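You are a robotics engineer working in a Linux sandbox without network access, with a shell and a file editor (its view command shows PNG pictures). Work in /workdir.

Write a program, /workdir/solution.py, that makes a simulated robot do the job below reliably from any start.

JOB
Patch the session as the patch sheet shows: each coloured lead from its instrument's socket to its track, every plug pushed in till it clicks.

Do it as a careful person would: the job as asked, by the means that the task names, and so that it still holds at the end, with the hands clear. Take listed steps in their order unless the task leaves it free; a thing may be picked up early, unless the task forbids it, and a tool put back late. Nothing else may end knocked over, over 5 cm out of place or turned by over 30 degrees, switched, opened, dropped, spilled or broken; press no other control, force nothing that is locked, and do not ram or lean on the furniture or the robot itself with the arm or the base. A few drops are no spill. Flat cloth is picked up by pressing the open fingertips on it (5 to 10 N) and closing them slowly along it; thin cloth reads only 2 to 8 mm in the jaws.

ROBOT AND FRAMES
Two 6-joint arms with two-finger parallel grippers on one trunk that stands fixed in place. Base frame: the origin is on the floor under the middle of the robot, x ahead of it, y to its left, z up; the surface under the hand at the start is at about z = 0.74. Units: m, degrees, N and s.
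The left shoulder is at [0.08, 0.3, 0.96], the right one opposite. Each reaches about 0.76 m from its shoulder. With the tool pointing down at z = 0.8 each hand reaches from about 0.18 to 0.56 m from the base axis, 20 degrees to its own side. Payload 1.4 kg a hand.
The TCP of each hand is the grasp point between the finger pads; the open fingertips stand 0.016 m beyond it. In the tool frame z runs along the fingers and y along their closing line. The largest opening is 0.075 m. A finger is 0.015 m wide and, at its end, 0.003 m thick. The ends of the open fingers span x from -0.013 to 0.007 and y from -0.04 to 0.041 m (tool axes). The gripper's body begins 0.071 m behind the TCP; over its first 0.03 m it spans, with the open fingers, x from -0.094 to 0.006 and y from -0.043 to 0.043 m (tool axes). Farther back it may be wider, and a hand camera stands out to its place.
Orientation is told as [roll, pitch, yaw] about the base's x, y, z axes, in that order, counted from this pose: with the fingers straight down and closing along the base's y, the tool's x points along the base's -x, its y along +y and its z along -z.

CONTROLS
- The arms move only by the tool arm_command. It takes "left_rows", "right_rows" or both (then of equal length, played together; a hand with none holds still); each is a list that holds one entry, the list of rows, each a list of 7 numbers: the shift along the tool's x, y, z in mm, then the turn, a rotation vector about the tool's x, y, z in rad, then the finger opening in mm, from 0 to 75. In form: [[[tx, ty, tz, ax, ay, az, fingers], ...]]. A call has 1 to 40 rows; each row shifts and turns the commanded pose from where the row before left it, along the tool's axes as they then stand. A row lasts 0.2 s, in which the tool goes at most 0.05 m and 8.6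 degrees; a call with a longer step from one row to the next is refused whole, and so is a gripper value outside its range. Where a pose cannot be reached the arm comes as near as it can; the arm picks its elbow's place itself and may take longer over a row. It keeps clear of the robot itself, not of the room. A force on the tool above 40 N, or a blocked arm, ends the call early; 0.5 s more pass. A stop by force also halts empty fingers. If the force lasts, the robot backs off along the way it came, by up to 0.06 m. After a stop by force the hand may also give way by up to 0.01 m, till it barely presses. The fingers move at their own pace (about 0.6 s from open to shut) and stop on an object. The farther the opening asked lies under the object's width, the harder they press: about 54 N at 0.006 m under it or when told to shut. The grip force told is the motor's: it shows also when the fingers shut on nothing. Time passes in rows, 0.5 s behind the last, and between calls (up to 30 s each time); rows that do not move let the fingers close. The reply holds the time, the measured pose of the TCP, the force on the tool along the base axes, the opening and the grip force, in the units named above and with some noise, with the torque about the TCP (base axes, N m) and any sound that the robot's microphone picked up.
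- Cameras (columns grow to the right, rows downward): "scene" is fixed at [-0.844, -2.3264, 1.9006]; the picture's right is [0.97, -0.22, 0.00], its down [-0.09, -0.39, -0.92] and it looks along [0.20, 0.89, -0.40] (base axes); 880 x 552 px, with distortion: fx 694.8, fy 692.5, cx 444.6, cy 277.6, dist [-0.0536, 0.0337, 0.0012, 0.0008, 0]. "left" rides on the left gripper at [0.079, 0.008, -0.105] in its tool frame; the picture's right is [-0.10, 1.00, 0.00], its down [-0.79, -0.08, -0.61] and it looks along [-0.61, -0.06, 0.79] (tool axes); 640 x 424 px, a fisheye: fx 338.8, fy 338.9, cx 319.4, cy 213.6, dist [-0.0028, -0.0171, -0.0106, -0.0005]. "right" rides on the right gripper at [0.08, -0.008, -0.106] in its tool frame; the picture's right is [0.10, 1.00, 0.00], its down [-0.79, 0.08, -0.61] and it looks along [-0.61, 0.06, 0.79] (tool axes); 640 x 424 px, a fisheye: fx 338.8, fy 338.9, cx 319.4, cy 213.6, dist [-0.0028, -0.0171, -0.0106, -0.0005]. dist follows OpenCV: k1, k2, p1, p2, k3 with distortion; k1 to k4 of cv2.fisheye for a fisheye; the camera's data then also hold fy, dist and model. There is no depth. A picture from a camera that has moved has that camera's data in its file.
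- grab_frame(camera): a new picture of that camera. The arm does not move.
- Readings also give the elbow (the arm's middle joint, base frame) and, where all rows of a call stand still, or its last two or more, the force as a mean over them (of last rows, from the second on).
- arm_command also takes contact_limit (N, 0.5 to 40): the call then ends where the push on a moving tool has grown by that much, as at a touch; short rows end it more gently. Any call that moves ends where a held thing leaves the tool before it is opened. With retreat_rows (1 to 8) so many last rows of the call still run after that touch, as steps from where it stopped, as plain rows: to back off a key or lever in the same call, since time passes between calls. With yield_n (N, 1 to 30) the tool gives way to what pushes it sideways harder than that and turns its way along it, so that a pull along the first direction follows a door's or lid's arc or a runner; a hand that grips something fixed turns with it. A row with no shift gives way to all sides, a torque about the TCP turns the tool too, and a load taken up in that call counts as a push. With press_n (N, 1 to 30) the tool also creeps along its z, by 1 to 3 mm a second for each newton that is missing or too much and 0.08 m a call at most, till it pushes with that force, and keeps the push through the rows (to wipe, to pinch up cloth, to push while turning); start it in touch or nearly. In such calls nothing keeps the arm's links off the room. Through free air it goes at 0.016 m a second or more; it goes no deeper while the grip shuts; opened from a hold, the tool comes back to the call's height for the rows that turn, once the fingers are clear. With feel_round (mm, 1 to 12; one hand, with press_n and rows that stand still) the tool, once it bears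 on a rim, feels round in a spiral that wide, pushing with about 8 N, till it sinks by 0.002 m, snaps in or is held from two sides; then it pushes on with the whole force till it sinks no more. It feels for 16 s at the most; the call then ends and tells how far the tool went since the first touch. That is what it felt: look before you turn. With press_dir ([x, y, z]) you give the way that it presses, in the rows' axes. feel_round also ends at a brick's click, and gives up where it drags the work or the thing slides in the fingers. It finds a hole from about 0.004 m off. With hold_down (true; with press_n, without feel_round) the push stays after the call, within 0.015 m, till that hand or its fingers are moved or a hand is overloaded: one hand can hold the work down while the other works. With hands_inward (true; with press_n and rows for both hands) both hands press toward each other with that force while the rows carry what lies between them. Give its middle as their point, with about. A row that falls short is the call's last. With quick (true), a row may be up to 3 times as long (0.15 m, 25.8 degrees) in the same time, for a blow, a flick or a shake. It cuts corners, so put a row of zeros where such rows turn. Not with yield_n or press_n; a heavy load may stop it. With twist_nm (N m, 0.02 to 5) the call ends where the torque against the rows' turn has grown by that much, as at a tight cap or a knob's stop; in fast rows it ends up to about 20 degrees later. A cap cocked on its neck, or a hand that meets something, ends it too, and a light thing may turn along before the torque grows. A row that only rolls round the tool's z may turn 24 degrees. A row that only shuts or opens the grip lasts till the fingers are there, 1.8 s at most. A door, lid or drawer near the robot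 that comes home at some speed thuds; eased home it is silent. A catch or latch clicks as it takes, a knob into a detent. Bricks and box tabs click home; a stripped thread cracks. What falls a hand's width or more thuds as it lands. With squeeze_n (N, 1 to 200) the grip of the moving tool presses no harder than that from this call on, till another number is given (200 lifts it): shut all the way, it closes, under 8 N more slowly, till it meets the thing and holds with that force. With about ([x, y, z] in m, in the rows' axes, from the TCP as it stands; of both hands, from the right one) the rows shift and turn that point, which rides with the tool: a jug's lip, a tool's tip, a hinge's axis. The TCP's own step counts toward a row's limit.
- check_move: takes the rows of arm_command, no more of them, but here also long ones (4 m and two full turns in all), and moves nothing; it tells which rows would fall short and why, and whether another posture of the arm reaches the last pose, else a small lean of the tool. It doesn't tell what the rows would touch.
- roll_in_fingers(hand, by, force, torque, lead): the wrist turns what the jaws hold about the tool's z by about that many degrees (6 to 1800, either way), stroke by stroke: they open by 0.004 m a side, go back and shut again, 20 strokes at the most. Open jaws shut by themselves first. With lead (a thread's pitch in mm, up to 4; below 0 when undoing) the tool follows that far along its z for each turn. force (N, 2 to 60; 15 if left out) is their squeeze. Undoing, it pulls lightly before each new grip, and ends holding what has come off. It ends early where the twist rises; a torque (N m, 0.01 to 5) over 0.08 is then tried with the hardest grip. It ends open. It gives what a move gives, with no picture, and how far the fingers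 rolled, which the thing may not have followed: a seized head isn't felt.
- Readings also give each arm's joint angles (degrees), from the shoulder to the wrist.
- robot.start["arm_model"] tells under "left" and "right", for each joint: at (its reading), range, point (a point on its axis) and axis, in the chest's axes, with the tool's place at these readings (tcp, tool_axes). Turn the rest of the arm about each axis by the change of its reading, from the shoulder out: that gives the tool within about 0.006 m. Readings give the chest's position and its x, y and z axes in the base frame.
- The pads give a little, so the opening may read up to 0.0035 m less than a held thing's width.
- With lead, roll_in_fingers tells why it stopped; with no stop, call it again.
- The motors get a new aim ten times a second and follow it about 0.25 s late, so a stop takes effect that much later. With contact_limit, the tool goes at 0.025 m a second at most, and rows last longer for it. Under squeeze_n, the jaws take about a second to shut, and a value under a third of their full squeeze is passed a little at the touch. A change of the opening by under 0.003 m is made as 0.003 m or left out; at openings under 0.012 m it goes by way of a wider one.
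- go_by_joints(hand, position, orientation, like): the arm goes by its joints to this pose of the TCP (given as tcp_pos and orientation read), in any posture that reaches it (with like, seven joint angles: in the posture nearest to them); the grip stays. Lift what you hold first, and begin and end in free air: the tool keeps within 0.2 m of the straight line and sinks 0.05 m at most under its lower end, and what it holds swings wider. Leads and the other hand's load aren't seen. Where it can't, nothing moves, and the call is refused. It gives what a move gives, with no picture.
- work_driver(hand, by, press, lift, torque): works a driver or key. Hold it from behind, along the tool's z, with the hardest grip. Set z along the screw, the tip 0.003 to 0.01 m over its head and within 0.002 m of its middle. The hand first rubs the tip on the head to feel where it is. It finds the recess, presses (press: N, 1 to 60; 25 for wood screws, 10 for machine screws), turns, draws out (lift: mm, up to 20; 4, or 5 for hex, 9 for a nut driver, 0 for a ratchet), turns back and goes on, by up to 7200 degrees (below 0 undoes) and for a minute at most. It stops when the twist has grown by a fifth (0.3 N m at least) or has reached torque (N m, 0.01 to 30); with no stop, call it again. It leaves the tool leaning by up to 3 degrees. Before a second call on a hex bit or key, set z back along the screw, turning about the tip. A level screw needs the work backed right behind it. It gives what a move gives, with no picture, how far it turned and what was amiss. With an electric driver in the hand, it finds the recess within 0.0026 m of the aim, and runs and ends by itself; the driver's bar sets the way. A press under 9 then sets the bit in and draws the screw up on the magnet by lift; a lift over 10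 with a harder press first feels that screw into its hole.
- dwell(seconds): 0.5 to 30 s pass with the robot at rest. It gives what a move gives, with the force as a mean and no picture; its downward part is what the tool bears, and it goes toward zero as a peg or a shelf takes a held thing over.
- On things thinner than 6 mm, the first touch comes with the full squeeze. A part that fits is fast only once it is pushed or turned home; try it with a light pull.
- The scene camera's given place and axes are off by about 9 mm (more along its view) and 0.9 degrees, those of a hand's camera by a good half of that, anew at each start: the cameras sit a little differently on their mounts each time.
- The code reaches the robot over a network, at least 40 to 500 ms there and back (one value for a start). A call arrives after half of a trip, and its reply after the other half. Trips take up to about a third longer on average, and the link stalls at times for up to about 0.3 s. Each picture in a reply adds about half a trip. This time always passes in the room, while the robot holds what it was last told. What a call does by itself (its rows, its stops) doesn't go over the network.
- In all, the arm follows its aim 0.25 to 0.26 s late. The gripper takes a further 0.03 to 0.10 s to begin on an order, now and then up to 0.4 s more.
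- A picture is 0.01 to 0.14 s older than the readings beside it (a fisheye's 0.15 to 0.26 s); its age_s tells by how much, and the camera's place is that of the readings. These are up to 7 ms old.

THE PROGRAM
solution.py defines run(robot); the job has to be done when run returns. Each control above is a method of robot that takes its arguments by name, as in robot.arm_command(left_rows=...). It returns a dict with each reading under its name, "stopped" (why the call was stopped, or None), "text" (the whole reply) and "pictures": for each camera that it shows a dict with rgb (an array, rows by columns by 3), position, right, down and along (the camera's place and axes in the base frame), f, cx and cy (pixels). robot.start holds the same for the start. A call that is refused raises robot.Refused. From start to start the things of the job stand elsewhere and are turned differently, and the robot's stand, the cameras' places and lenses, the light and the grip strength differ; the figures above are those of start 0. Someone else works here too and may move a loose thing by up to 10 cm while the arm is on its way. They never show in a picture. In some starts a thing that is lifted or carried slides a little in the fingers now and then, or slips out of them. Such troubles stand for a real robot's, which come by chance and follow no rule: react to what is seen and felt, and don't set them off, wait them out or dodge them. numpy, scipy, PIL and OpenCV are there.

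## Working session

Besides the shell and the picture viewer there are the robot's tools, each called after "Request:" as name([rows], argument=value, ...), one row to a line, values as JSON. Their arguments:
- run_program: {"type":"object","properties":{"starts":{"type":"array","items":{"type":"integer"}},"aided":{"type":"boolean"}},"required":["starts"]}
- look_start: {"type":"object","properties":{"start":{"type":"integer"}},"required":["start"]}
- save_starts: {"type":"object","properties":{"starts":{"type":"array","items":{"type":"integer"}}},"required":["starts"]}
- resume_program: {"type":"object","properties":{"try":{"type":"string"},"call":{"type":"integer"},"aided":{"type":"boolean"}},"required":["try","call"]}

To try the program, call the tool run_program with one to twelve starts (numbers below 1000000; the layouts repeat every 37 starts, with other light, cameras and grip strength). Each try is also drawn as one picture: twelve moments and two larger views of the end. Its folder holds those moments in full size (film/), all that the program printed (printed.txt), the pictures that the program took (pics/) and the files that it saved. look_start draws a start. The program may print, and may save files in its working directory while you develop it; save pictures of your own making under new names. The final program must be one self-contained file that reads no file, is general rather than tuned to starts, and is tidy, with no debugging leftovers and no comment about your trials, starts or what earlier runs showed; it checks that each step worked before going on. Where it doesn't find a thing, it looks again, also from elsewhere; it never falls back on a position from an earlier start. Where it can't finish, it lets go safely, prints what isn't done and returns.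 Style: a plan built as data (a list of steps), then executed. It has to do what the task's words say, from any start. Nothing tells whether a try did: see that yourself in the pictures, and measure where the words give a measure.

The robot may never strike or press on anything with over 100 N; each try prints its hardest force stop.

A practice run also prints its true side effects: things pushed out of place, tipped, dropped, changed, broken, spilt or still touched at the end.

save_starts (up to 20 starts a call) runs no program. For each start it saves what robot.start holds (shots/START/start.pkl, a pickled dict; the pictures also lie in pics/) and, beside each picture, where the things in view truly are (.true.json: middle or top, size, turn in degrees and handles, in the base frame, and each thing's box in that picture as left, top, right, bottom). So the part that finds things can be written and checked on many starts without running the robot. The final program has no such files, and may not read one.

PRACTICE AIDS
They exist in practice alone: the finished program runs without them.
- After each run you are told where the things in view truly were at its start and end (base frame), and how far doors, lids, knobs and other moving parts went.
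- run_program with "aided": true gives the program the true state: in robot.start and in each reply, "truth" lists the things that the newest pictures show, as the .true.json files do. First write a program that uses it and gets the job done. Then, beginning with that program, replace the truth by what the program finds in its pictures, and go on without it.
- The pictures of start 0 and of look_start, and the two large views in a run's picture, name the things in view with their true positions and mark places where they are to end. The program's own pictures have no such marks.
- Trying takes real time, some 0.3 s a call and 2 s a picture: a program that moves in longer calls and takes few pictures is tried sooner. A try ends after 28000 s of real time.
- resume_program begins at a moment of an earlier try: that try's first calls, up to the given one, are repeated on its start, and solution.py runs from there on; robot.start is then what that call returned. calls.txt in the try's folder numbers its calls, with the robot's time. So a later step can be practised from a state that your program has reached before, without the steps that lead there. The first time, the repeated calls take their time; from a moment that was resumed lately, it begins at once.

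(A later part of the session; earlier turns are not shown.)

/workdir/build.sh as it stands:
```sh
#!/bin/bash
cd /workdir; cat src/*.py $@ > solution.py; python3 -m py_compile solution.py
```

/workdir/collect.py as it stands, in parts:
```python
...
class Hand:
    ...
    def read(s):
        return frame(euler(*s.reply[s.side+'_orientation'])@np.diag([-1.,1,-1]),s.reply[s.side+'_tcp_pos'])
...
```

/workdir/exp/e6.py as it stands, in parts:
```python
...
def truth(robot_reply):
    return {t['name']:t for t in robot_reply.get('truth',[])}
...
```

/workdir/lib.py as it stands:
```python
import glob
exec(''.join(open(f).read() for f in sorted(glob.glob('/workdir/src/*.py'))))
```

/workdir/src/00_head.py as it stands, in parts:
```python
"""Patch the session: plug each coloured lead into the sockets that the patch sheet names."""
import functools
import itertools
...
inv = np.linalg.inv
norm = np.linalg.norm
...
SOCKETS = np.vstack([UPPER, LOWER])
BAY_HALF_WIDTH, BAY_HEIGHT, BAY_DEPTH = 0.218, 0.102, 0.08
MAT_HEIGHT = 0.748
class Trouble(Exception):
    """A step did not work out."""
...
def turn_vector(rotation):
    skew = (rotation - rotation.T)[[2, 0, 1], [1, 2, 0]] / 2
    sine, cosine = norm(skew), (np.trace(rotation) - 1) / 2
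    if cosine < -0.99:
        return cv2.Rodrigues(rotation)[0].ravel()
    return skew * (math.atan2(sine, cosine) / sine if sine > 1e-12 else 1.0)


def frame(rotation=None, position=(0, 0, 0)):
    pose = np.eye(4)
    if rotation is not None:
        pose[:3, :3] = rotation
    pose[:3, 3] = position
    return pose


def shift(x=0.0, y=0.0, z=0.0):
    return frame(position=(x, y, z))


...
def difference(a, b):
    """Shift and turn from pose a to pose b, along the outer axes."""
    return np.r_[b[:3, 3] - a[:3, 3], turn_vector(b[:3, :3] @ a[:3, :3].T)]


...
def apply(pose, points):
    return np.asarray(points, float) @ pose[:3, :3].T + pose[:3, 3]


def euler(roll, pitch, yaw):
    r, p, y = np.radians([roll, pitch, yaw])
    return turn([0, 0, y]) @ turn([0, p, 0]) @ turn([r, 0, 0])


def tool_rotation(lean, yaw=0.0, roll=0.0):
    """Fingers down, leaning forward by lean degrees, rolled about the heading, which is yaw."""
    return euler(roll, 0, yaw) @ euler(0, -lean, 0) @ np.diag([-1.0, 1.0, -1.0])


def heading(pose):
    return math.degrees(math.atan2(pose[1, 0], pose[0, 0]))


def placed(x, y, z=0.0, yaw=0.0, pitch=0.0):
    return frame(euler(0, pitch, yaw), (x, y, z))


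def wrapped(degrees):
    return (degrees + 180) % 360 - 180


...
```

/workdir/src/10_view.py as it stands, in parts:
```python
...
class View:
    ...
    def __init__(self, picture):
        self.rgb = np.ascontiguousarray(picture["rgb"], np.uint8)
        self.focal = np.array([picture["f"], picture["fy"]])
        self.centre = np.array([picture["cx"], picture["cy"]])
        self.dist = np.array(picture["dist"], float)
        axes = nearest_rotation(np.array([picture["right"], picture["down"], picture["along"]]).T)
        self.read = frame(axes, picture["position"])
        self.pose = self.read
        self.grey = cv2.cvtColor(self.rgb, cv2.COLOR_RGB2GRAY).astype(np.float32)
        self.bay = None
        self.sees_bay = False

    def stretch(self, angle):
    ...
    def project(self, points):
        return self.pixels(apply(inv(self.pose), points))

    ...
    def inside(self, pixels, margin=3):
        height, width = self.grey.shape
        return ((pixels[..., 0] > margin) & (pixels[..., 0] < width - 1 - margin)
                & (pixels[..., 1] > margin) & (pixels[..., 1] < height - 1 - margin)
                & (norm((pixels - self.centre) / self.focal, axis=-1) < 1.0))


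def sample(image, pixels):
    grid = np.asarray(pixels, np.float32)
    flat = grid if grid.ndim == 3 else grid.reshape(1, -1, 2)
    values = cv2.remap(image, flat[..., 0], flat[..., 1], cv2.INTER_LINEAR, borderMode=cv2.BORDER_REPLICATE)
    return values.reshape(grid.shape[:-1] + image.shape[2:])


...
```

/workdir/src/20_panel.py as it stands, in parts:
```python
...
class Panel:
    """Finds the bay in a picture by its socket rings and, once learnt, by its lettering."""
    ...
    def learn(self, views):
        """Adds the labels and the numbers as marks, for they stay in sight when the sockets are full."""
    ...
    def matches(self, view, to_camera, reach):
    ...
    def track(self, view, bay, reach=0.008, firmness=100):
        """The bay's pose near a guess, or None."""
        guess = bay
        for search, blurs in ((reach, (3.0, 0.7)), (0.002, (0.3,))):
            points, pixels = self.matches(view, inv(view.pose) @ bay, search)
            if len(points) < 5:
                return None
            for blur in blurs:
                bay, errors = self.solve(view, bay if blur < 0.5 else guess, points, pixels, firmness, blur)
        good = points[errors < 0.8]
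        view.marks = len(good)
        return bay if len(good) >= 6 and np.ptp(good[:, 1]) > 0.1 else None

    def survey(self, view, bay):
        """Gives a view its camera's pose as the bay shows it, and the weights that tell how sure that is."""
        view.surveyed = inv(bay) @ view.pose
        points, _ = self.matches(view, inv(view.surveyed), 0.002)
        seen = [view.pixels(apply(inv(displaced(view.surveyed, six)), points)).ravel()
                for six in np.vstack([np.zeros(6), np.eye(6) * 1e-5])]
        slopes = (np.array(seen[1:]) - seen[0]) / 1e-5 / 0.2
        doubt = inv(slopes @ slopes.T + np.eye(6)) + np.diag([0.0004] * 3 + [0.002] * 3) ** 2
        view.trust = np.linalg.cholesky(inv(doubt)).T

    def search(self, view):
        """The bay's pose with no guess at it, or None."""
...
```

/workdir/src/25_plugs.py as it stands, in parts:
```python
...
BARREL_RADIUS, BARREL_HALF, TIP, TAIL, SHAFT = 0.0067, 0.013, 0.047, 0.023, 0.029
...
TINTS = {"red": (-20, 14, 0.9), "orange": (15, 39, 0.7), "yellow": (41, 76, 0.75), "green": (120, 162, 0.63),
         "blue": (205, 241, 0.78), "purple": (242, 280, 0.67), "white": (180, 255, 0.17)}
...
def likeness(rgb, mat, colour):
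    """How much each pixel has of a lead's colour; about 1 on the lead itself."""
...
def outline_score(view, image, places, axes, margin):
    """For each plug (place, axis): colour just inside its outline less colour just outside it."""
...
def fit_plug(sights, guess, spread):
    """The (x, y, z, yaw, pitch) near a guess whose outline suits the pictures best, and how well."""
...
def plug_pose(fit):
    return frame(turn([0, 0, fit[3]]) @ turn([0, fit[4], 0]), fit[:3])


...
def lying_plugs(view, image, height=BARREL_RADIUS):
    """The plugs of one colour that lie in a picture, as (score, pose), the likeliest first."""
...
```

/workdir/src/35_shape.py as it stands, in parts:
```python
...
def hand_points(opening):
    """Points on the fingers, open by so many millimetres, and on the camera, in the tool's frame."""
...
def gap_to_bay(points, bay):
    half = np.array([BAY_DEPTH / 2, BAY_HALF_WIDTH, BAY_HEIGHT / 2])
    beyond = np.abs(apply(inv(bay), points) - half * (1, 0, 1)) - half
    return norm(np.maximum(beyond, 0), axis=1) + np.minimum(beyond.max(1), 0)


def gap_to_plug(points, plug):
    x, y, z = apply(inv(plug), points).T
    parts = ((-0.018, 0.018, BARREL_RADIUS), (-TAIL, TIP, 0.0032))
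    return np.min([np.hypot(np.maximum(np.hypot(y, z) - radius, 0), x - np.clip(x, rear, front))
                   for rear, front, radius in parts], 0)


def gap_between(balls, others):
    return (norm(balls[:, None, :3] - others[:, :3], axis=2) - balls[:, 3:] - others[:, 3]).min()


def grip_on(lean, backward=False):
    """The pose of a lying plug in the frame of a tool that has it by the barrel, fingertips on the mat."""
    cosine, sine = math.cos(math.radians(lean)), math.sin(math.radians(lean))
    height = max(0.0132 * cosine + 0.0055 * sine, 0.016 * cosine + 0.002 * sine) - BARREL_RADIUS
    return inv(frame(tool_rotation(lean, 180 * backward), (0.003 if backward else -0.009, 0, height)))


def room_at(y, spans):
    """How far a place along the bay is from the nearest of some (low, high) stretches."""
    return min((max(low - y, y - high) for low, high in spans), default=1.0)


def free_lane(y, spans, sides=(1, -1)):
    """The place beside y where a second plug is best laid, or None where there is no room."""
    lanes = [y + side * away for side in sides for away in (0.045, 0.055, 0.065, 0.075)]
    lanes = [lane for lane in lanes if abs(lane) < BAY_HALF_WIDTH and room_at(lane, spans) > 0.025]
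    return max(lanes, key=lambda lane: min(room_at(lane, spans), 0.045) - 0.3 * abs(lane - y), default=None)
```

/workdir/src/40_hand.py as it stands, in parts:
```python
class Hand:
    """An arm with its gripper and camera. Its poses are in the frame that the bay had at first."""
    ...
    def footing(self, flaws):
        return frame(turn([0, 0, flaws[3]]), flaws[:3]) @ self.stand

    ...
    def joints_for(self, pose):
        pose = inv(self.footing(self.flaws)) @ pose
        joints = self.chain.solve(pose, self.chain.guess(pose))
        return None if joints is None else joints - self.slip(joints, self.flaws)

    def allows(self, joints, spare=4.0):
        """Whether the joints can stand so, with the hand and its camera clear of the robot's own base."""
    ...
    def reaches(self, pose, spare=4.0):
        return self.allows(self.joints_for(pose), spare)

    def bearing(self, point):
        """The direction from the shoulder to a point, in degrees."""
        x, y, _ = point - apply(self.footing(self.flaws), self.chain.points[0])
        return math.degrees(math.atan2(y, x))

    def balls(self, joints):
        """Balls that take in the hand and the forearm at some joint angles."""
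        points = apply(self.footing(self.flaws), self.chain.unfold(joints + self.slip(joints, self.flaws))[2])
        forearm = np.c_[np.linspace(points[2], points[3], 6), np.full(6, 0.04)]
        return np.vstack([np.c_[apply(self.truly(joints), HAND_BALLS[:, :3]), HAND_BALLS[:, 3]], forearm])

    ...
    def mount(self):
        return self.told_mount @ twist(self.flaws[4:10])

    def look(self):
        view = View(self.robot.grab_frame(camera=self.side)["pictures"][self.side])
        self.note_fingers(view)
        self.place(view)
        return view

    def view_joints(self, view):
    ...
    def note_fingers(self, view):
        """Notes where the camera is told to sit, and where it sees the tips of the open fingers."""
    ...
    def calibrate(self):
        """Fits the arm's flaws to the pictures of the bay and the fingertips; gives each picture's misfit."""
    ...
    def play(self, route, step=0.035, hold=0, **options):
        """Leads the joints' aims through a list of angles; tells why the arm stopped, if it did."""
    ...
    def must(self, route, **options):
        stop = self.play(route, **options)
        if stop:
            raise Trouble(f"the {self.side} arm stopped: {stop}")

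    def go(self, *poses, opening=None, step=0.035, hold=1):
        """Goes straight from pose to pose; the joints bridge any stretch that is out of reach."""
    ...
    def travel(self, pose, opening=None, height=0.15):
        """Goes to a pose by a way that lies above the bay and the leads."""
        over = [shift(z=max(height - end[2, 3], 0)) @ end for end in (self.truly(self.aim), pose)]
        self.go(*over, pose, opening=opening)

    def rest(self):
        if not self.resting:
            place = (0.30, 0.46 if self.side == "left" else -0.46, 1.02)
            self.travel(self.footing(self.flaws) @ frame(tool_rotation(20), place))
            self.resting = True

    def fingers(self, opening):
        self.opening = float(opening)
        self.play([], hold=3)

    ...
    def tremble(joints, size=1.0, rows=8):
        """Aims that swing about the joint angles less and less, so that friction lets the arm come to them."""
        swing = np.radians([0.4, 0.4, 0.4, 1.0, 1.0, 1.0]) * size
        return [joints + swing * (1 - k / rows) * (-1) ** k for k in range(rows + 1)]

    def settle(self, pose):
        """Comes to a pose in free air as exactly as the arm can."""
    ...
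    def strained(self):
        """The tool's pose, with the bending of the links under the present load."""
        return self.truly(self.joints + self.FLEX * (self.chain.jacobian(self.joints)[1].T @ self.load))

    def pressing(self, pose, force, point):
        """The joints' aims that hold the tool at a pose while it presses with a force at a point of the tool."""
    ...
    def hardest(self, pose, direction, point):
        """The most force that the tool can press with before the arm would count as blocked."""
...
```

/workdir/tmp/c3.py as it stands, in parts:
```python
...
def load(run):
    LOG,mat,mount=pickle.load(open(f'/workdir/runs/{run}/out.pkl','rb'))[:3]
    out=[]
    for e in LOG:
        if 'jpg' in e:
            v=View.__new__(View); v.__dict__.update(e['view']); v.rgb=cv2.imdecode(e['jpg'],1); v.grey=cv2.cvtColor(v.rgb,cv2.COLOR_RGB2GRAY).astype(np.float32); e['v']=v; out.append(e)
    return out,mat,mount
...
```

```bash
cd /workdir; python3 - <<'E'
s=open('/workdir/src/20_panel.py').read()
old=s[s.index("        good = points[errors < 0.8]"):s.index("    def survey(")]
new='''        good = points[errors < 0.8]
        lettered = len(self.marks) == len(SOCKETS) or (norm(good[:, None] - SOCKETS, axis=2).min(1) > 0.01).sum() >= 2
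        view.marks = len(good)  # dbg
        return bay if len(good) >= 6 and np.ptp(good[:, 1]) > 0.1 and lettered else None

    def regain(self, view, bay):
        """The pose of a bay that has been pushed away from a known one, or None."""
        steps = np.arange(-0.12, 0.121, 0.02)
        guesses = [bay @ placed(x, y, 0, yaw) for x in steps for y in steps for yaw in (0, -9, 9, -18, 18)]
        guesses.sort(key=lambda guess: -len(self.matches(view, inv(view.pose) @ guess, 0.012)[0]))
        options = [found for found in (self.track(view, guess, 0.012) for guess in guesses[:12]) if found is not None]
        return max(options, key=lambda b: len(self.matches(view, inv(view.pose) @ b, 0.002)[0]), default=None)

'''
s=s.replace(old,new)
open('/workdir/src/20_panel.py','w').write(s)
s=open('/workdir/src/10_view.py').read()
s=s.replace("        self.bay = None\n        self.sees_bay = False\n","        self.bay, self.sees_bay = None, False\n")
open('/workdir/src/10_view.py','w').write(s)
E
cat > src/50_bench.py <<'E'


# ---------------------------------------------------------------- getting to know the workplace

class Bench:
    """Both hands, and what their cameras show of the bay and the leads."""

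    # Tool poses: x, y, z, lean and yaw in the base frame to look for the bay; with roll, in its frame, to survey it.
    SEARCH = [(0.31, -0.22, 0.97, 28, 0), (0.30, -0.10, 0.97, 35, 10), (0.33, -0.32, 0.95, 25, -10),
              (0.40, -0.20, 0.98, 25, 0), (0.33, 0.0, 0.97, 35, 20), (0.30, -0.42, 0.97, 35, -10)]
    SURVEY = {"right": [(-0.10, 0.0, 0.17, 30, 0, 0), (-0.09, 0.15, 0.13, 25, -25, 0), (-0.08, 0.12, 0.08, 36, 0, -15),
                        (-0.12, 0.0, 0.12, 15, 0, 0), (-0.09, -0.02, 0.10, 45, 40, 0), (-0.08, -0.10, 0.08, 36, 0, 15),
                        (-0.09, -0.15, 0.13, 35, 25, 0), (-0.08, -0.14, 0.09, 28, -15, -15),
                        (-0.12, 0.0, 0.14, -5, 0, 0)],
              "left": [(-0.12, 0.20, 0.19, 25, -30, 0), (-0.09, 0.15, 0.13, 35, -25, 0), (-0.08, 0.15, 0.09, 36, 0, -10),
                       (-0.10, 0.18, 0.12, 20, -50, 0), (-0.08, 0.23, 0.10, 35, -45, 15),
                       (-0.10, 0.10, 0.10, 30, -20, -20), (-0.08, 0.14, 0.11, 48, -35, 0),
                       (-0.13, 0.17, 0.13, 5, -15, 0)]}

    def __init__(self, robot):
        self.left, self.right = Hand(robot, "left"), Hand(robot, "right")
        self.panel = Panel()
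        self.bay = np.eye(4)
        self.seated = {}
        self.loose = {colour: [] for colour in TINTS}

    def other(self, hand):
        return self.left if hand is self.right else self.right

    def use(self, hand):
        self.other(hand).rest()
        return hand

    def mouth(self, socket, bay=None):
        return (self.bay if bay is None else bay) @ shift(*SOCKETS[socket])

    def along(self, plug):
        """A plug's y in the bay's frame."""
        return (inv(self.bay) @ plug)[1, 3]

    def seated_plugs(self, colour=None):
        return [self.mouth(socket) @ shift(SHAFT - TIP) for socket, c in self.seated.items() if colour in (None, c)]

    def loose_plugs(self, but=None):
        plugs = [plug for plugs in self.loose.values() for plug in plugs]
        return [plug for plug in plugs if but is None or norm(plug[:3, 3] - but[:3, 3]) > 0.009]

    def spans(self, but):
        """The stretches along the bay that the other leads take up."""
        leads = [[self.along(plug) for plug in self.loose[c] + self.seated_plugs(c)] for c in TINTS if c != but]
        return [(min(places), max(places)) for places in leads if places]

    def room(self, pose, opening, plugs=()):
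        """How far the hand at a pose is from the bay, from the seated plugs and from any others."""
        points = apply(pose, hand_points(opening))
        near = [plug for plug in [*self.seated_plugs(), *plugs] if norm(plug[:3, 3] - pose[:3, 3]) < 0.2]
        return min([gap_to_bay(points, self.bay).min()] + [gap_to_plug(points, plug).min() for plug in near])

    # The bay

    def study(self):
        """Finds the bay and learns from it how far each arm's readings are from the truth."""
        for _ in range(3):
            self.panel, self.bay = Panel(), np.eye(4)
            self.find_bay()
            if not self.survey(self.right):
                continue
            self.panel.learn(self.right.sightings)
            if self.survey(self.left) and self.front_view().sees_bay and norm(self.bay[:2, 3]) < 0.006:
                return
        raise Trouble("the patch bay cannot be measured")

    def find_bay(self):
        hand = self.use(self.right)
        for x, y, z, lean, yaw in self.SEARCH:
            hand.travel(hand.footing(hand.flaws) @ frame(tool_rotation(lean, yaw), (x, y, z)))
            view = hand.look()
            view.pose = view.read
            bay = self.panel.search(view)
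            if bay is not None:
                for each in (self.left, self.right):
                    each.stand = inv(placed(*bay[:2, 3], MAT_HEIGHT, heading(bay)))
                    each.flaws[:4], each.sightings = 0, []
                self.sight(hand, view, bay)
                return
        raise Trouble("the patch bay is not in sight")

    def sight(self, hand, view, bay):
        self.panel.survey(view, bay)
        hand.sightings.append(view)
        return hand.calibrate()

    def survey(self, hand):
        """Looks at the bay from many sides; tells whether the pictures agree with each other."""
        self.use(hand)
        misfits = []
        for x, y, z, lean, yaw, roll in self.SURVEY[hand.side]:
            pose = frame(tool_rotation(lean, yaw, roll), (x, y, z))
            if not hand.reaches(pose):
                continue
            hand.go(pose, opening=75 if lean <= 20 else 40)
            view = hand.look()
            bay = self.panel.track(view, self.bay, 0.014, 1) if hand.sightings else None
            if bay is None:
                view.pose = view.read
                bay = self.panel.search(view)
            if bay is not None:
                misfits = self.sight(hand, view, bay)
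        print(hand.side, np.round(misfits, 1), (hand.flaws / hand.FLAW_SIZES).round(1), len(hand.fingertips))  # dbg
        if len(misfits) < 3 or max(misfits) > 20:
            return False
        x, y = np.meshgrid(np.arange(-0.12, -0.02, 0.01), np.arange(-0.2, 0.2, 0.01))
        colours = []
        for view in hand.sightings:
            hand.place(view)
            pixels = view.project(np.stack([x, y, 0 * x], -1))
            colours += list(sample(view.rgb, pixels)[view.inside(pixels)])
        colours = np.array(colours, float)
        hand.mat = np.median(colours[colours.sum(1) > np.median(colours.sum(1))], 0)
        return True

    def picture(self, hand):
        """A new picture; the bay's pose follows it if it shows the panel."""
        view = hand.look()
        self.note_bay(view, self.panel.track(view, self.bay, 0.012))
        return view

    def note_bay(self, view, bay):
        view.sees_bay = bay is not None
        if view.sees_bay:
            self.bay = placed(*bay[:2, 3], 0, heading(bay))
        view.bay = bay if view.sees_bay else self.bay

    def front_view(self, y=0.0):
        hand = self.use(self.right)
        hand.travel(self.bay @ frame(tool_rotation(30), (-0.09, y, 0.17)), opening=75)
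        return self.picture(hand)

    def check_bay(self):
        """Makes sure of where the bay stands."""
        for y in (0.0, -0.1, 0.1):
            view = self.front_view(y)
            if not view.sees_bay:
                self.note_bay(view, self.panel.regain(view, self.bay))
            if view.sees_bay:
                return
        raise Trouble("the patch bay is not in sight")

    # The leads

    def overhead(self, x, y, hand=None):
        """A picture from above of a place in the bay's frame, or None if no hand gets there."""
        place = apply(self.bay, (x, y, 0))
        hands = sorted((self.right, self.left), key=lambda h: abs(h.bearing(place)) - 25 * (not h.resting) - 90 * (h is hand))
        for lean, hand, turned in itertools.product((8, 18, 28), hands, (False, True)):
            rotation = tool_rotation(lean, hand.bearing(place) if turned else heading(self.bay))
            pose = frame(rotation, place - rotation @ (hand.mount[:3, 3] + 0.29 * np.array([-0.34, 0, 0.94])))
            if hand.reaches(pose) and self.room(pose, 0) > 0.015:
                self.use(hand).travel(pose, opening=0)
                return self.picture(hand)
        return None

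    def tinted(self, view, colour):
        """Where a picture has a lead's colour, leaving out its seated plugs."""
        image = likeness(view.rgb, view.mat, colour)
        for plug in self.seated_plugs(colour):
            for point in apply(plug, np.outer(np.arange(-0.016, 0.02, 0.004), (1, 0, 0))):
                radius = 0.009 * view.focal[0] / norm(point - view.pose[:3, 3])
                cv2.circle(image, tuple(int(round(c)) for c in view.project(point)), int(radius + 1), 0, -1)
        return image

    def wanted(self, colour):
        return 2 - len(self.seated_plugs(colour))

    def note_plugs(self, view, colour):
        """Adds the plugs of a colour that lie in a picture to those known; gives the ones seen."""
        seen = [plug for _, plug in lying_plugs(view, self.tinted(view, colour))][:self.wanted(colour)]
        known = [old for old in self.loose[colour] if all(norm(old[:3, 3] - new[:3, 3]) > 0.02 for new in seen)]
        self.loose[colour] = (seen + known)[:self.wanted(colour)]
        return seen

    def overview(self):
        for y in (0.38, 0.2, 0.02, -0.14, -0.33):
            view = self.overhead(-0.05, y)
            for colour in TINTS if view else ():
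                self.note_plugs(view, colour)
        print("overview", {c: [fmt(p) for p in plugs] for c, plugs in self.loose.items()})  # dbg

    def find(self, colour):
        """Looks afresh for a lead's loose plugs, first where they were; gives the pictures taken."""
        known = self.loose[colour] or self.seated_plugs(colour)
        x, y, _ = apply(inv(self.bay), np.mean([plug[:3, 3] for plug in known], 0)) if known else (0, 0, 0)
        x = min(x, 0.0 if abs(y) > BAY_HALF_WIDTH else -0.06)
        sweep = [(ahead, side) for ahead in (-0.07, -0.16, 0.05) for side in np.arange(-0.48, 0.5, 0.12)
                 if ahead < 0 or abs(side) > BAY_HALF_WIDTH]
        spots = [(x, y), (x - 0.03, y + 0.09), (x - 0.03, y - 0.09)]
        spots += sorted(sweep, key=lambda spot: math.hypot(3 * (spot[0] + 0.07), spot[1] - y))
        self.loose[colour], views = [], []
        for spot in spots:
            view = self.overhead(*spot)
            if view is None:
                continue
            views.append(view)
            for other in TINTS:
                if self.wanted(other) and (other == colour or len(views) == 1):
                    self.note_plugs(view, other)
            if len(self.loose[colour]) >= (self.wanted(colour) if len(views) < 5 else 1):
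                break
        print("  found", colour, len(views), [fmt(p) for p in self.loose[colour]])  # dbg
        if not self.loose[colour]:
            raise Trouble(f"no loose {colour} plug is in sight")
        return views

    def examine(self, hand, colour, plug, views):
        """A plug's exact pose, from a close picture; the earlier ones tell whether it lies flat on the mat."""
        view = self.picture(hand)
        close = [(view, self.tinted(view, colour))]
        guess = [*plug[:3, 3], math.radians(heading(plug)), -math.asin(plug[2, 0])]
        level, score = fit_plug(close, guess, [0.004, 0.004, 0, 0.1, 0])
        sights = [(v, self.tinted(v, colour)) for v in views]
        above = max(sights, key=lambda sight: outline_score(*sight, plug[None, :3, 3], plug[None, :3, 0], 0.002)[0])
        free, both = fit_plug(close + [above], guess, [0.004, 0.004, 0.004, 0.1, 0.1])
        print("  examine", round(score, 2), (level - guess)[:2] * 1000, "free", round(both, 2), (free - guess)[:3] * 1000, np.degrees(free[3:]))  # dbg
        if max(score, both) < 0.3:
            raise Trouble(f"the {colour} plug is not where it was")
        if abs(free[4]) > 0.1:
            return plug_pose(free)
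        if abs(free[2] - guess[2]) > 0.003:
            level, _ = fit_plug(close, [*free[:4], 0], [0.002, 0.002, 0, 0.05, 0])
        return plug_pose(level)

    def depth_in(self, colour, socket, view):
        """How deep a plug of some colour is in a socket, or None if the picture shows none there."""
        mouth = self.mouth(socket, view.bay)
        guess = [*apply(mouth, (0.022 - TIP, 0, 0)), math.radians(heading(mouth)), 0]
        fit, score = fit_plug([(view, likeness(view.rgb, view.mat, colour))], guess, [0.006, 0.001, 0.0006, 0.02, 0.02])
        depth = apply(inv(mouth), fit[:3])[0] + TIP
        print("  depth_in", colour, socket, view.sees_bay, round(score, 2), round(depth * 1000, 1))  # dbg
        return depth if score > 0.25 and depth > 0.006 else None
E
python3 - <<'E'
s=open('/workdir/src/40_hand.py').read()
s=s.replace('''        self.note_fingers(view)
        self.place(view)
        return view''','''        self.note_fingers(view)
        self.place(view)
        view.mat = self.mat
        return view''')
open('/workdir/src/40_hand.py','w').write(s)
E
cat > src/60_push.py <<'E'


# ---------------------------------------------------------------- pushing a plug home

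class Holder:
    """The free hand, which presses the bay down so that it does not slide away from a plug."""

    FORCE = 21.0

    def __init__(self, bench, pusher, socket, aims):
        self.bench, self.hand = bench, bench.other(pusher)
        self.keep_off = np.vstack([pusher.balls(joints) for joints in aims])
        self.pose, self.way = next(self.places(SOCKETS[socket, 1]), (None, None))
        self.touching = False

    def force(self, newtons):
        return self.hand.pressing(self.pose, np.array([0, 0, -newtons]), FINGERTIP)

    def places(self, y_socket):
        """Poses on the bay's top, with the way to them, that keep off the pusher; the nearest to the socket first."""
        hand, bay = self.hand, self.bench.bay
        side = 1 if hand.side == "left" else -1
        places = [y for y in side * np.linspace(-0.2, 0.2, 21) if side * (y - y_socket) > 0]
        for y, (lean, swing, x) in itertools.product(places, [
                (30, 0, 0.03), (40, 0, 0.03), (50, 0, 0.03), (50, 20, 0.05), (50, 40, 0.06), (65, 30, 0.06),
                (75, 40, 0.06), (75, 55, 0.06)]):
            spot = apply(bay, (x, y, BAY_HEIGHT))
            yaw = hand.bearing(spot) - side * swing
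            pose = frame(tool_rotation(lean, yaw), spot) @ shift(*-FINGERTIP)
            way = [shift(*euler(0, 0, yaw) @ (-back, 0, up)) @ pose for back, up in ((0.10, 0.09), (0.01, 0.025))]
            lens = apply(inv(bay) @ pose, hand.mount[:3, 3])
            if lens[2] < (0.118 if abs(lens[1]) < BAY_HALF_WIDTH + 0.05 else 0.06):
                continue
            route = [hand.joints_for(each) for each in (pose, *way)]
            if all(hand.allows(joints) for joints in route):
                route.append(hand.pressing(pose, np.array([0, 0, -15.0]), FINGERTIP))
                if all(gap_between(hand.balls(joints), self.keep_off) > 0.012 for joints in route):
                    print("  holder", hand.side, round(y, 2), lean, swing)  # dbg
                    yield pose, way

    def press(self):
        hand = self.hand
        hand.go(*self.way, opening=0)
        self.touching = True
        hand.go(shift(z=-0.003) @ self.pose, step=0.008, hold=0)
        for newtons in (6, min(self.FORCE, hand.hardest(self.pose, np.array([0, 0, -1.0]), FINGERTIP))):
            hand.must([self.force(newtons), *hand.tremble(self.force(newtons), 0.4, 4)], step=0.02)
            off = difference(self.pose, hand.strained())[:3]
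            print("  hold", newtons, off * 1000, hand.load[:3])  # dbg
            if norm(off) > 0.02:
                raise Trouble("the free hand did not come to rest on the bay")

    def leave(self):
        hand = self.hand
        if self.touching:
            hand.play([self.force(0)], step=0.025)
            hand.go(*self.way[::-1])
            self.touching = False
        if not hand.resting:
            hand.rest()


class Push:
    """A held plug on its way into a socket."""

    CIRCLE = ((1, 0), (1, 1), (0, 1), (-1, 1), (-1, 0), (-1, -1), (0, -1), (0, 0))
    FEELING = ((0, 0), (0, 1.8), (0, -1.8), (1.8, 0), (-1.8, 0))

    def __init__(self, hand, held, mouth, roll, depth):
        self.hand, self.held, self.mouth, self.roll, self.depth = hand, held, mouth, roll, depth
        self.aside, self.pitch, self.force = np.zeros(2), 0.0, 0.0
        self.clicks = hand.clicks

    @property
    def clicked(self):
        return self.hand.clicks > self.clicks and self.depth > 0.02

    def pose(self, depth, pitch=0.0, yaw=0.0):
        tilt = frame(euler(self.roll, self.pitch + pitch, yaw), (0, *self.aside))
        return self.mouth @ tilt @ shift(depth - TIP) @ inv(self.held)

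    def aim(self, force, lead=0.0, pitch=0.0, yaw=0.0):
        return self.hand.pressing(self.pose(self.depth + lead, pitch, yaw), self.mouth[:3, 0] * force, self.held[:3, 3])

    def stroke(self, force, lead, wiggle):
        """Presses along the socket while the plug is rocked a little; gives how far it went in."""
        hand, before, self.force = self.hand, self.depth, force
        route = [self.aim(force, lead, wiggle * pitch, wiggle * yaw) for pitch, yaw in self.CIRCLE if wiggle]
        stop = hand.play(route + hand.tremble(self.aim(force, lead), 0.6, 6), step=0.02, hold=1)
        tip = inv(self.mouth) @ hand.strained() @ self.held @ shift(TIP)
        self.depth = tip[0, 3]
        print("   F%2d p%4.1f" % (force, self.pitch), (tip[:3, 3] * 1000).round(1), np.degrees(turn_vector(tip[:3, :3])).round(1), hand.load[:3].round(), "SNAP" * self.clicked)  # dbg
        if stop and not self.clicked:
            self.force = 0.0
            raise Trouble(f"the push stopped: {stop}")
        if self.depth > 0.008:
            self.pitch += 0.4 * math.degrees(math.asin(tip[2, 0]))
            self.aside[0] += 0.5 * (tip[1, 3] - self.aside[0])
        return self.depth - before

    def enter(self):
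        """Feels the tip into the hole."""
        for aside in self.FEELING:
            self.aside, self.depth = np.array(aside) / 1000, -0.004
            self.hand.settle(self.pose(self.depth))
            for _ in range(4):
                self.stroke(2, 0.004, 0)
                if self.depth > 0.0065:
                    return
            self.ease()
        raise Trouble("the plug does not find its socket")

    def drive(self):
        """Presses harder and harder till the plug clicks."""
        most = self.hand.hardest(self.pose(SHAFT), self.mouth[:3, 0], self.held[:3, 3])
        force, idle = 4.0, 0
        for _ in range(30):
            easy = self.depth < 0.015 and force < 7
            gain = self.stroke(force, 0.004 if easy else 0.0015, 1.0 + 0.5 * idle)
            if self.clicked or self.depth > SHAFT + 0.007:
                return
            if gain < 0.0014:
                idle += force >= most
                force = min(force + (3 if force < 9 else 2), most)
            elif not easy:
                force = max(force, 7.0)
            if idle > 3:
                return

    def ease(self):
        if self.force:
            self.hand.play([self.aim(0), *self.hand.tremble(self.aim(0), 0.6, 4)], step=0.02)
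            self.force = 0.0
E
cat > src/70_patcher.py <<'E'


# ---------------------------------------------------------------- patching

@dataclass(frozen=True)
class Step:
    """A plug of one colour is to go into one socket."""
    colour: str
    socket: int

    def __str__(self):
        return f"{self.colour} plug into {'track' if self.socket >= 8 else 'instrument socket'} {self.socket % 8 + 1}"


@dataclass(frozen=True)
class Way:
    """How a hand can put a plug into a socket: its lean, and its roll about the plug."""
    hand: Hand
    lean: float
    roll: float


def must_lift(plug, partner, goal, lying):
    """Whether a lead has to go through the air, because sliding would drag it far or across a lying one."""
    crossed = any(min(plug, goal) < high and low < max(plug, goal) for low, high in lying)
    return crossed or abs(partner - goal) > 0.25


class Patcher:
    """Carries out the steps."""

    TRIES = 10
    FRONT = -0.013

    def __init__(self, bench):
        self.bench = bench
        self.carrier, self.held = None, None
        self.misses = []

    def do(self, step):
        """Tries a step till it is done; tells whether it is."""
        self.misses, troubled = [], False
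        for _ in range(self.TRIES):
            try:
                if self.finish(step) if troubled and self.sticks(step) else self.fetch(step):
                    self.bench.seated[step.socket] = step.colour
                    return True
            except Trouble as trouble:
                print(f"{step}: {trouble}")
                troubled = True
                self.let_go()
                self.bench.check_bay()
        return False

    # Choosing

    def ways(self, socket, leans=(40, 36, 32, 28)):
        bench, ways = self.bench, []
        for hand in (bench.left, bench.right) if SOCKETS[socket, 1] > 0.1 else (bench.right, bench.left):
            for lean in leans:
                for roll in (0, 12, -12, 20, -20):
                    poses = [self.before(socket, roll, depth) @ inv(grip_on(lean)) for depth in (SHAFT, 0.01, self.FRONT)]
                    if all(bench.room(pose, 19) > 0.002 and hand.reaches(pose) for pose in poses):
                        ways.append(Way(hand, lean, roll))
                        break
        return ways

    def before(self, socket, roll, depth):
        return self.bench.mouth(socket) @ frame(euler(roll, 0, 0)) @ shift(depth - TIP)

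    def opening_for(self, hand, plug, grip, crowded=False):
        """How wide the fingers may be open to come down on a plug, or None if the hand cannot take it so."""
        pose = plug @ inv(grip)
        if not (hand.reaches(pose) and hand.reaches(shift(z=0.04) @ pose)):
            return None
        others = [] if crowded else self.bench.loose_plugs(but=plug)
        for opening in (22,) if crowded else (34, 28, 22):
            if all(self.bench.room(shift(z=z) @ pose, opening, others) > 0.002 for z in np.arange(0, 0.1, 0.015)):
                return opening
        return None

    def haul(self, colour, plug, goal):
        """How a lead gets to a place along the bay by one plug: the cost, and where its other plug is to land."""
        bench = self.bench
        y = bench.along(plug)
        cost = 0.3 * sum(norm(plug[:3, 3] - miss) < 0.015 for miss in self.misses)
        partners = [other for other in bench.loose[colour] if other is not plug]
        lying = [(bench.along(other),) * 2 for c in TINTS if c != colour for other in bench.loose[c]]
        if bench.wanted(colour) == 1 or (partners and not must_lift(y, bench.along(partners[0]), goal, lying)):
            return cost + 0.2 * abs(y - goal), None
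        side = np.sign((inv(plug) @ partners[0])[1, 3]) if partners else 1
        for extra, sides in ((0.1, (side,)), (0.2, (-side,))):
            lane = free_lane(goal, bench.spans(colour), sides)
            if lane is not None:
                return cost + extra, lane
        return cost + 0.5, goal - 0.045 * np.sign(goal)

    def resting_places(self, step):
        """Poses on the mat before the bay where a plug may be laid, each with its cost."""
        bench, goal = self.bench, SOCKETS[step.socket, 1]
        anchors = [bench.along(plug) for plug in bench.seated_plugs(step.colour)]
        spans = bench.spans(step.colour) + [(y, y) for y in anchors]
        for y in np.arange(-0.26, 0.261, 0.01):
            if all(abs(y - anchor) < 0.17 for anchor in anchors):
                cost = 0.3 * abs(y - goal) + 15 * max(0.04 - room_at(y, spans), 0) + 3 * max(abs(y) - 0.21, 0)
                for yaw in (0, 20, -20, 40, -40, 60, -60, 80, -80):
                    yield cost + 0.0005 * abs(yaw), bench.bay @ placed(self.FRONT - TIP, y, BARREL_RADIUS, yaw)

    # The steps of a try

    def fetch(self, step):
        """Takes a loose plug to its socket and pushes it in, or else lays it where that can be done next."""
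        bench, goal = self.bench, SOCKETS[step.socket, 1]
        views = bench.find(step.colour)
        ways = self.ways(step.socket)
        if not ways:
            raise Trouble("no hand gets at the socket")
        plug = min(bench.loose[step.colour], key=lambda plug: self.haul(step.colour, plug, goal)[0])
        for way in ways:
            opening = self.opening_for(way.hand, plug, grip_on(way.lean))
            if opening:
                break
        else:
            self.rearrange(step, ways, views)
            return False
        lane = self.haul(step.colour, plug, goal)[1]
        print(step, way.hand.side, way.lean, way.roll, "opening", opening, "lane", lane, fmt(plug))  # dbg
        if not self.pick(way.hand, step.colour, plug, grip_on(way.lean), opening, views):
            self.lay_aside(step)
            return False
        self.carry(step.colour, self.before(step.socket, way.roll, self.FRONT), lane)
        return self.insert(step, way, self.FRONT)

    def rearrange(self, step, ways, views):
        """Moves a plug that cannot be taken the right way to where it can."""
        bench = self.bench
        places = list(self.resting_places(step))
        grips = [grip_on(lean, backward) for backward in (False, True) for lean in (35, 20, 5)]
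        for crowded in (False, True):
            options = []
            for plug, hand in itertools.product(bench.loose[step.colour], (bench.right, bench.left)):
                openings = [(grip, self.opening_for(hand, plug, grip, crowded)) for grip in grips]
                openings = [(grip, opening) for grip, opening in openings if opening]
                for cost, place in places if openings else ():
                    extra, lane = self.haul(step.colour, plug, bench.along(place))
                    stays = [(bench.along(p),) * 2 for p in bench.loose[step.colour] if p is not plug and lane is None]
                    extra += 15 * max(0.04 - room_at(bench.along(place), stays), 0)
                    options.append((cost + extra, plug, hand, openings, place, lane))
            for _, plug, hand, openings, place, lane in sorted(options, key=lambda option: option[0]):
                for grip, opening in openings:
                    if (all(hand.reaches(shift(z=z) @ place @ inv(grip)) for z in (0, 0.06))
                            and any(way.hand.reaches(place @ inv(grip_on(way.lean)), 8) for way in ways)):
                        print(step, "rearrange", hand.side, fmt(plug), "to", fmt(place), "lane", lane)  # dbg
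                        self.pick(hand, step.colour, plug, grip, opening, views)
                        return self.lay(step.colour, place, lane)
        raise Trouble("no hand gets at the plug")

    def pick(self, hand, colour, plug, grip, opening, views):
        """Takes a plug by its barrel; tells whether it lay level, so that its pose in the fingers is known well."""
        bench = self.bench
        self.misses.append(plug[:3, 3])
        bench.use(hand).travel(shift(z=0.035) @ plug @ inv(grip), opening)
        exact = bench.examine(hand, colour, plug, views)
        pose = exact @ inv(grip)
        hand.settle(shift(z=0.010) @ pose)
        hand.go(shift(z=-0.0025) @ pose, step=0.005, hold=0)
        hand.must(hand.tremble(hand.joints_for(shift(z=-0.0015) @ pose), 0.7, 6), hold=1)
        hand.fingers(0)
        held = inv(hand.pose) @ exact
        print("  picked", hand.width, (held - grip)[:3, 3] * 1000)  # dbg
        if not 0.011 < hand.width < 0.0155:
            hand.fingers(opening)
            raise Trouble("the fingers did not close on the plug's barrel")
        self.misses.pop()
        self.take_up(hand, held)
        bench.loose[colour] = [other for other in bench.loose[colour] if other is not plug]
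        return abs(exact[2, 0]) < 0.05

    def take_up(self, hand, held):
        """Notes a plug's pose in the fingers, which have centred it between them."""
        axis = held[:3, 0] * (1, 0, 1) / norm(held[[0, 2], 0])
        side = np.array([0, np.sign(held[1, 1]), 0])
        self.carrier = hand
        self.held = frame(np.array([axis, side, np.cross(axis, side)]).T, held[:3, 3] * (1, 0, 1))

    def move(self, colour, way, step=0.02):
        """Leads the held plug through some poses and checks that it is still there."""
        hand = self.carrier
        try:
            hand.go(*[pose @ inv(self.held) for pose in way], step=step)
        finally:
            if hand.width < 0.01:
                self.bench.loose[colour].append(hand.pose @ self.held)
                self.carrier = None
        if self.carrier is None:
            raise Trouble("the plug slipped out of the fingers")

    def carry(self, colour, goal, lane=None):
        """Takes the held plug to a pose; given a lane, the whole lead goes by air and its other plug lands there."""
        bench = self.bench
        start, end = inv(bench.bay) @ self.carrier.pose @ self.held, inv(bench.bay) @ goal
        (x, y, z), (end_x, end_y, end_z) = start[:3, 3], end[:3, 3]
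        lifted = shift(z=max(0.034 - z, 0)) @ start
        way = [lifted, shift(min(self.FRONT - TIP - x, 0)) @ lifted]
        if lane is None:
            sense = np.sign(end_y - y)
            places = [apply(inv(bench.bay), plug[:3, 3]) for plug in bench.seated_plugs() + bench.loose_plugs()]
            between = [p for p in places if -0.02 < sense * (p[1] - y) < abs(end_y - y) + 0.01]
            height = max([end_z, lifted[2, 3]] + [p[2] + 0.035 for p in between])
            free = max(min([sense * (p[1] - y) - 0.04 for p in between], default=0.6 * abs(end_y - y)), 0)
            share = free / max(abs(end_y - y), 1e-3)
            turned = heading(start) + share * wrapped(heading(end) - heading(start))
            way.append(placed(way[-1][0, 3] + share * (end_x - way[-1][0, 3]), y + sense * free, height, turned))
        else:
            over = np.mean([y] + [bench.along(plug) for plug in bench.loose[colour]])
            way = [lifted] + [placed(-0.05, over, up, heading(start) * share, pitch) for up, pitch, share in
                              ((0.13, 0, 1), (0.22, -20, 0.6), (0.32, -40, 0.3), (0.45, -45, 0))]
            touchdown = placed(-0.03, lane, 0, heading(end) / 2)
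            way += [touchdown @ placed(ahead, share * (end_y - lane), up, 0, pitch) for ahead, up, pitch, share in
                    ((-0.02, 0.45, -45, 0), (0.05, 0.39, -45, 0), (0.05, 0.32, -45, 0), (0.02, 0.25, -35, 0.2),
                     (-0.02, 0.18, -20, 0.6))]
            height = 0.115
            bench.loose[colour] = [bench.bay @ touchdown @ shift(-TIP, 0, BARREL_RADIUS)]
        way += [shift(z=height - end_z) @ end, end]
        self.move(colour, [bench.bay @ pose for pose in way], 0.02 if lane is None else 0.016)

    def lay(self, colour, place, lane=None):
        hand = self.carrier
        self.carry(colour, shift(z=0.012) @ place, lane)
        self.move(colour, [shift(z=-0.001) @ place], 0.005)
        hand.fingers(24)
        self.carrier = None
        self.bench.loose[colour].append(place)
        hand.go(shift(z=0.04) @ place @ inv(self.held), step=0.015)

    def lay_aside(self, step):
        """Lays the held plug on the nearest free part of the mat."""
        bench, hand = self.bench, self.carrier
        own = [(bench.along(plug),) * 2 for plug in bench.loose[step.colour]]
        here = bench.along(hand.pose)

        def cost(item):
            y = bench.along(item[1])
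            return item[0] + abs(y - here) + 15 * max(0.04 - room_at(y, own), 0)

        for _, place in sorted(self.resting_places(step), key=cost):
            pose = place @ inv(self.held)
            if hand.reaches(pose) and all(bench.room(shift(z=z) @ pose, 24) > 0.002 for z in (0, 0.02, 0.04, 0.06)):
                return self.lay(step.colour, place)
        raise Trouble("there is no room to lay the plug down")

    def mouth_seen(self, hand, socket):
        view = self.bench.picture(hand)
        print("  bay", view.sees_bay, view.bay[:3, 3] * 1000, np.degrees(turn_vector(view.bay[:3, :3])), getattr(view, "marks", 0))  # dbg
        if not view.sees_bay:
            raise Trouble("the bay is not where it was")
        return self.bench.mouth(socket, view.bay)

    def insert(self, step, way, depth):
        """Pushes the held plug home from some depth while the other hand holds the bay; tells whether it clicked."""
        bench, hand = self.bench, way.hand
        push = Push(hand, self.held, self.mouth_seen(hand, step.socket), way.roll, depth)
        holder = Holder(bench, hand, step.socket, [push.aim(0), push.aim(0, SHAFT - depth), push.aim(14, SHAFT - depth)])
        failure = None
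        try:
            if holder.pose is not None:
                holder.press()
                push.mouth = self.mouth_seen(hand, step.socket)
            if depth < 0:
                push.enter()
            push.drive()
        except Trouble as trouble:
            failure = trouble
        push.ease()
        holder.leave()
        if push.depth > 0.012 or hand.width < 0.01:
            self.carrier = None
            hand.fingers(21)
            pose = hand.pose
            hand.go(shift(*push.mouth[:3, :3] @ euler(way.roll, 0, 0) @ (-0.012, 0, 0.05)) @ pose, step=0.012)
        else:
            self.move(step.colour, [push.pose(self.FRONT) @ self.held], 0.006)
            self.lay_aside(step)
        if not push.clicked:
            raise failure or Trouble("the plug did not click")
        return True

    def sticks(self, step):
        """Whether a picture shows a plug in the step's socket already."""
        view = self.bench.overhead(-0.02, SOCKETS[step.socket, 1] + 0.02)
        self.depth = self.bench.depth_in(step.colour, step.socket, view) if view else None
        return self.depth is not None

    def finish(self, step):
        """Takes hold anew of a plug that sticks in its socket, and pushes it home."""
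        bench = self.bench
        for way in self.ways(step.socket, (50, 45, 40, 36)):
            hand, grip = bench.use(way.hand), grip_on(way.lean) @ shift(z=0.003)
            pose = self.before(step.socket, way.roll, self.depth) @ inv(grip)
            hand.travel(shift(*bench.bay[:3, :3] @ euler(way.roll, 0, 0) @ (-0.005, 0, 0.035)) @ pose, 24)
            plug = self.mouth_seen(hand, step.socket) @ frame(euler(way.roll, 0, 0)) @ shift(self.depth - TIP)
            hand.go(plug @ inv(grip), step=0.008)
            hand.settle(plug @ inv(grip))
            hand.fingers(0)
            if not 0.011 < hand.width < 0.0155:
                hand.fingers(24)
                raise Trouble("the fingers did not close on the plug's barrel")
            self.take_up(hand, inv(hand.pose) @ plug)
            return self.insert(step, way, self.depth)
        raise Trouble("no hand gets at the plug")

    def let_go(self):
        """Puts down whatever is held, as low as can be, and takes both hands away."""
        if self.carrier is not None:
            hand, self.carrier = self.carrier, None
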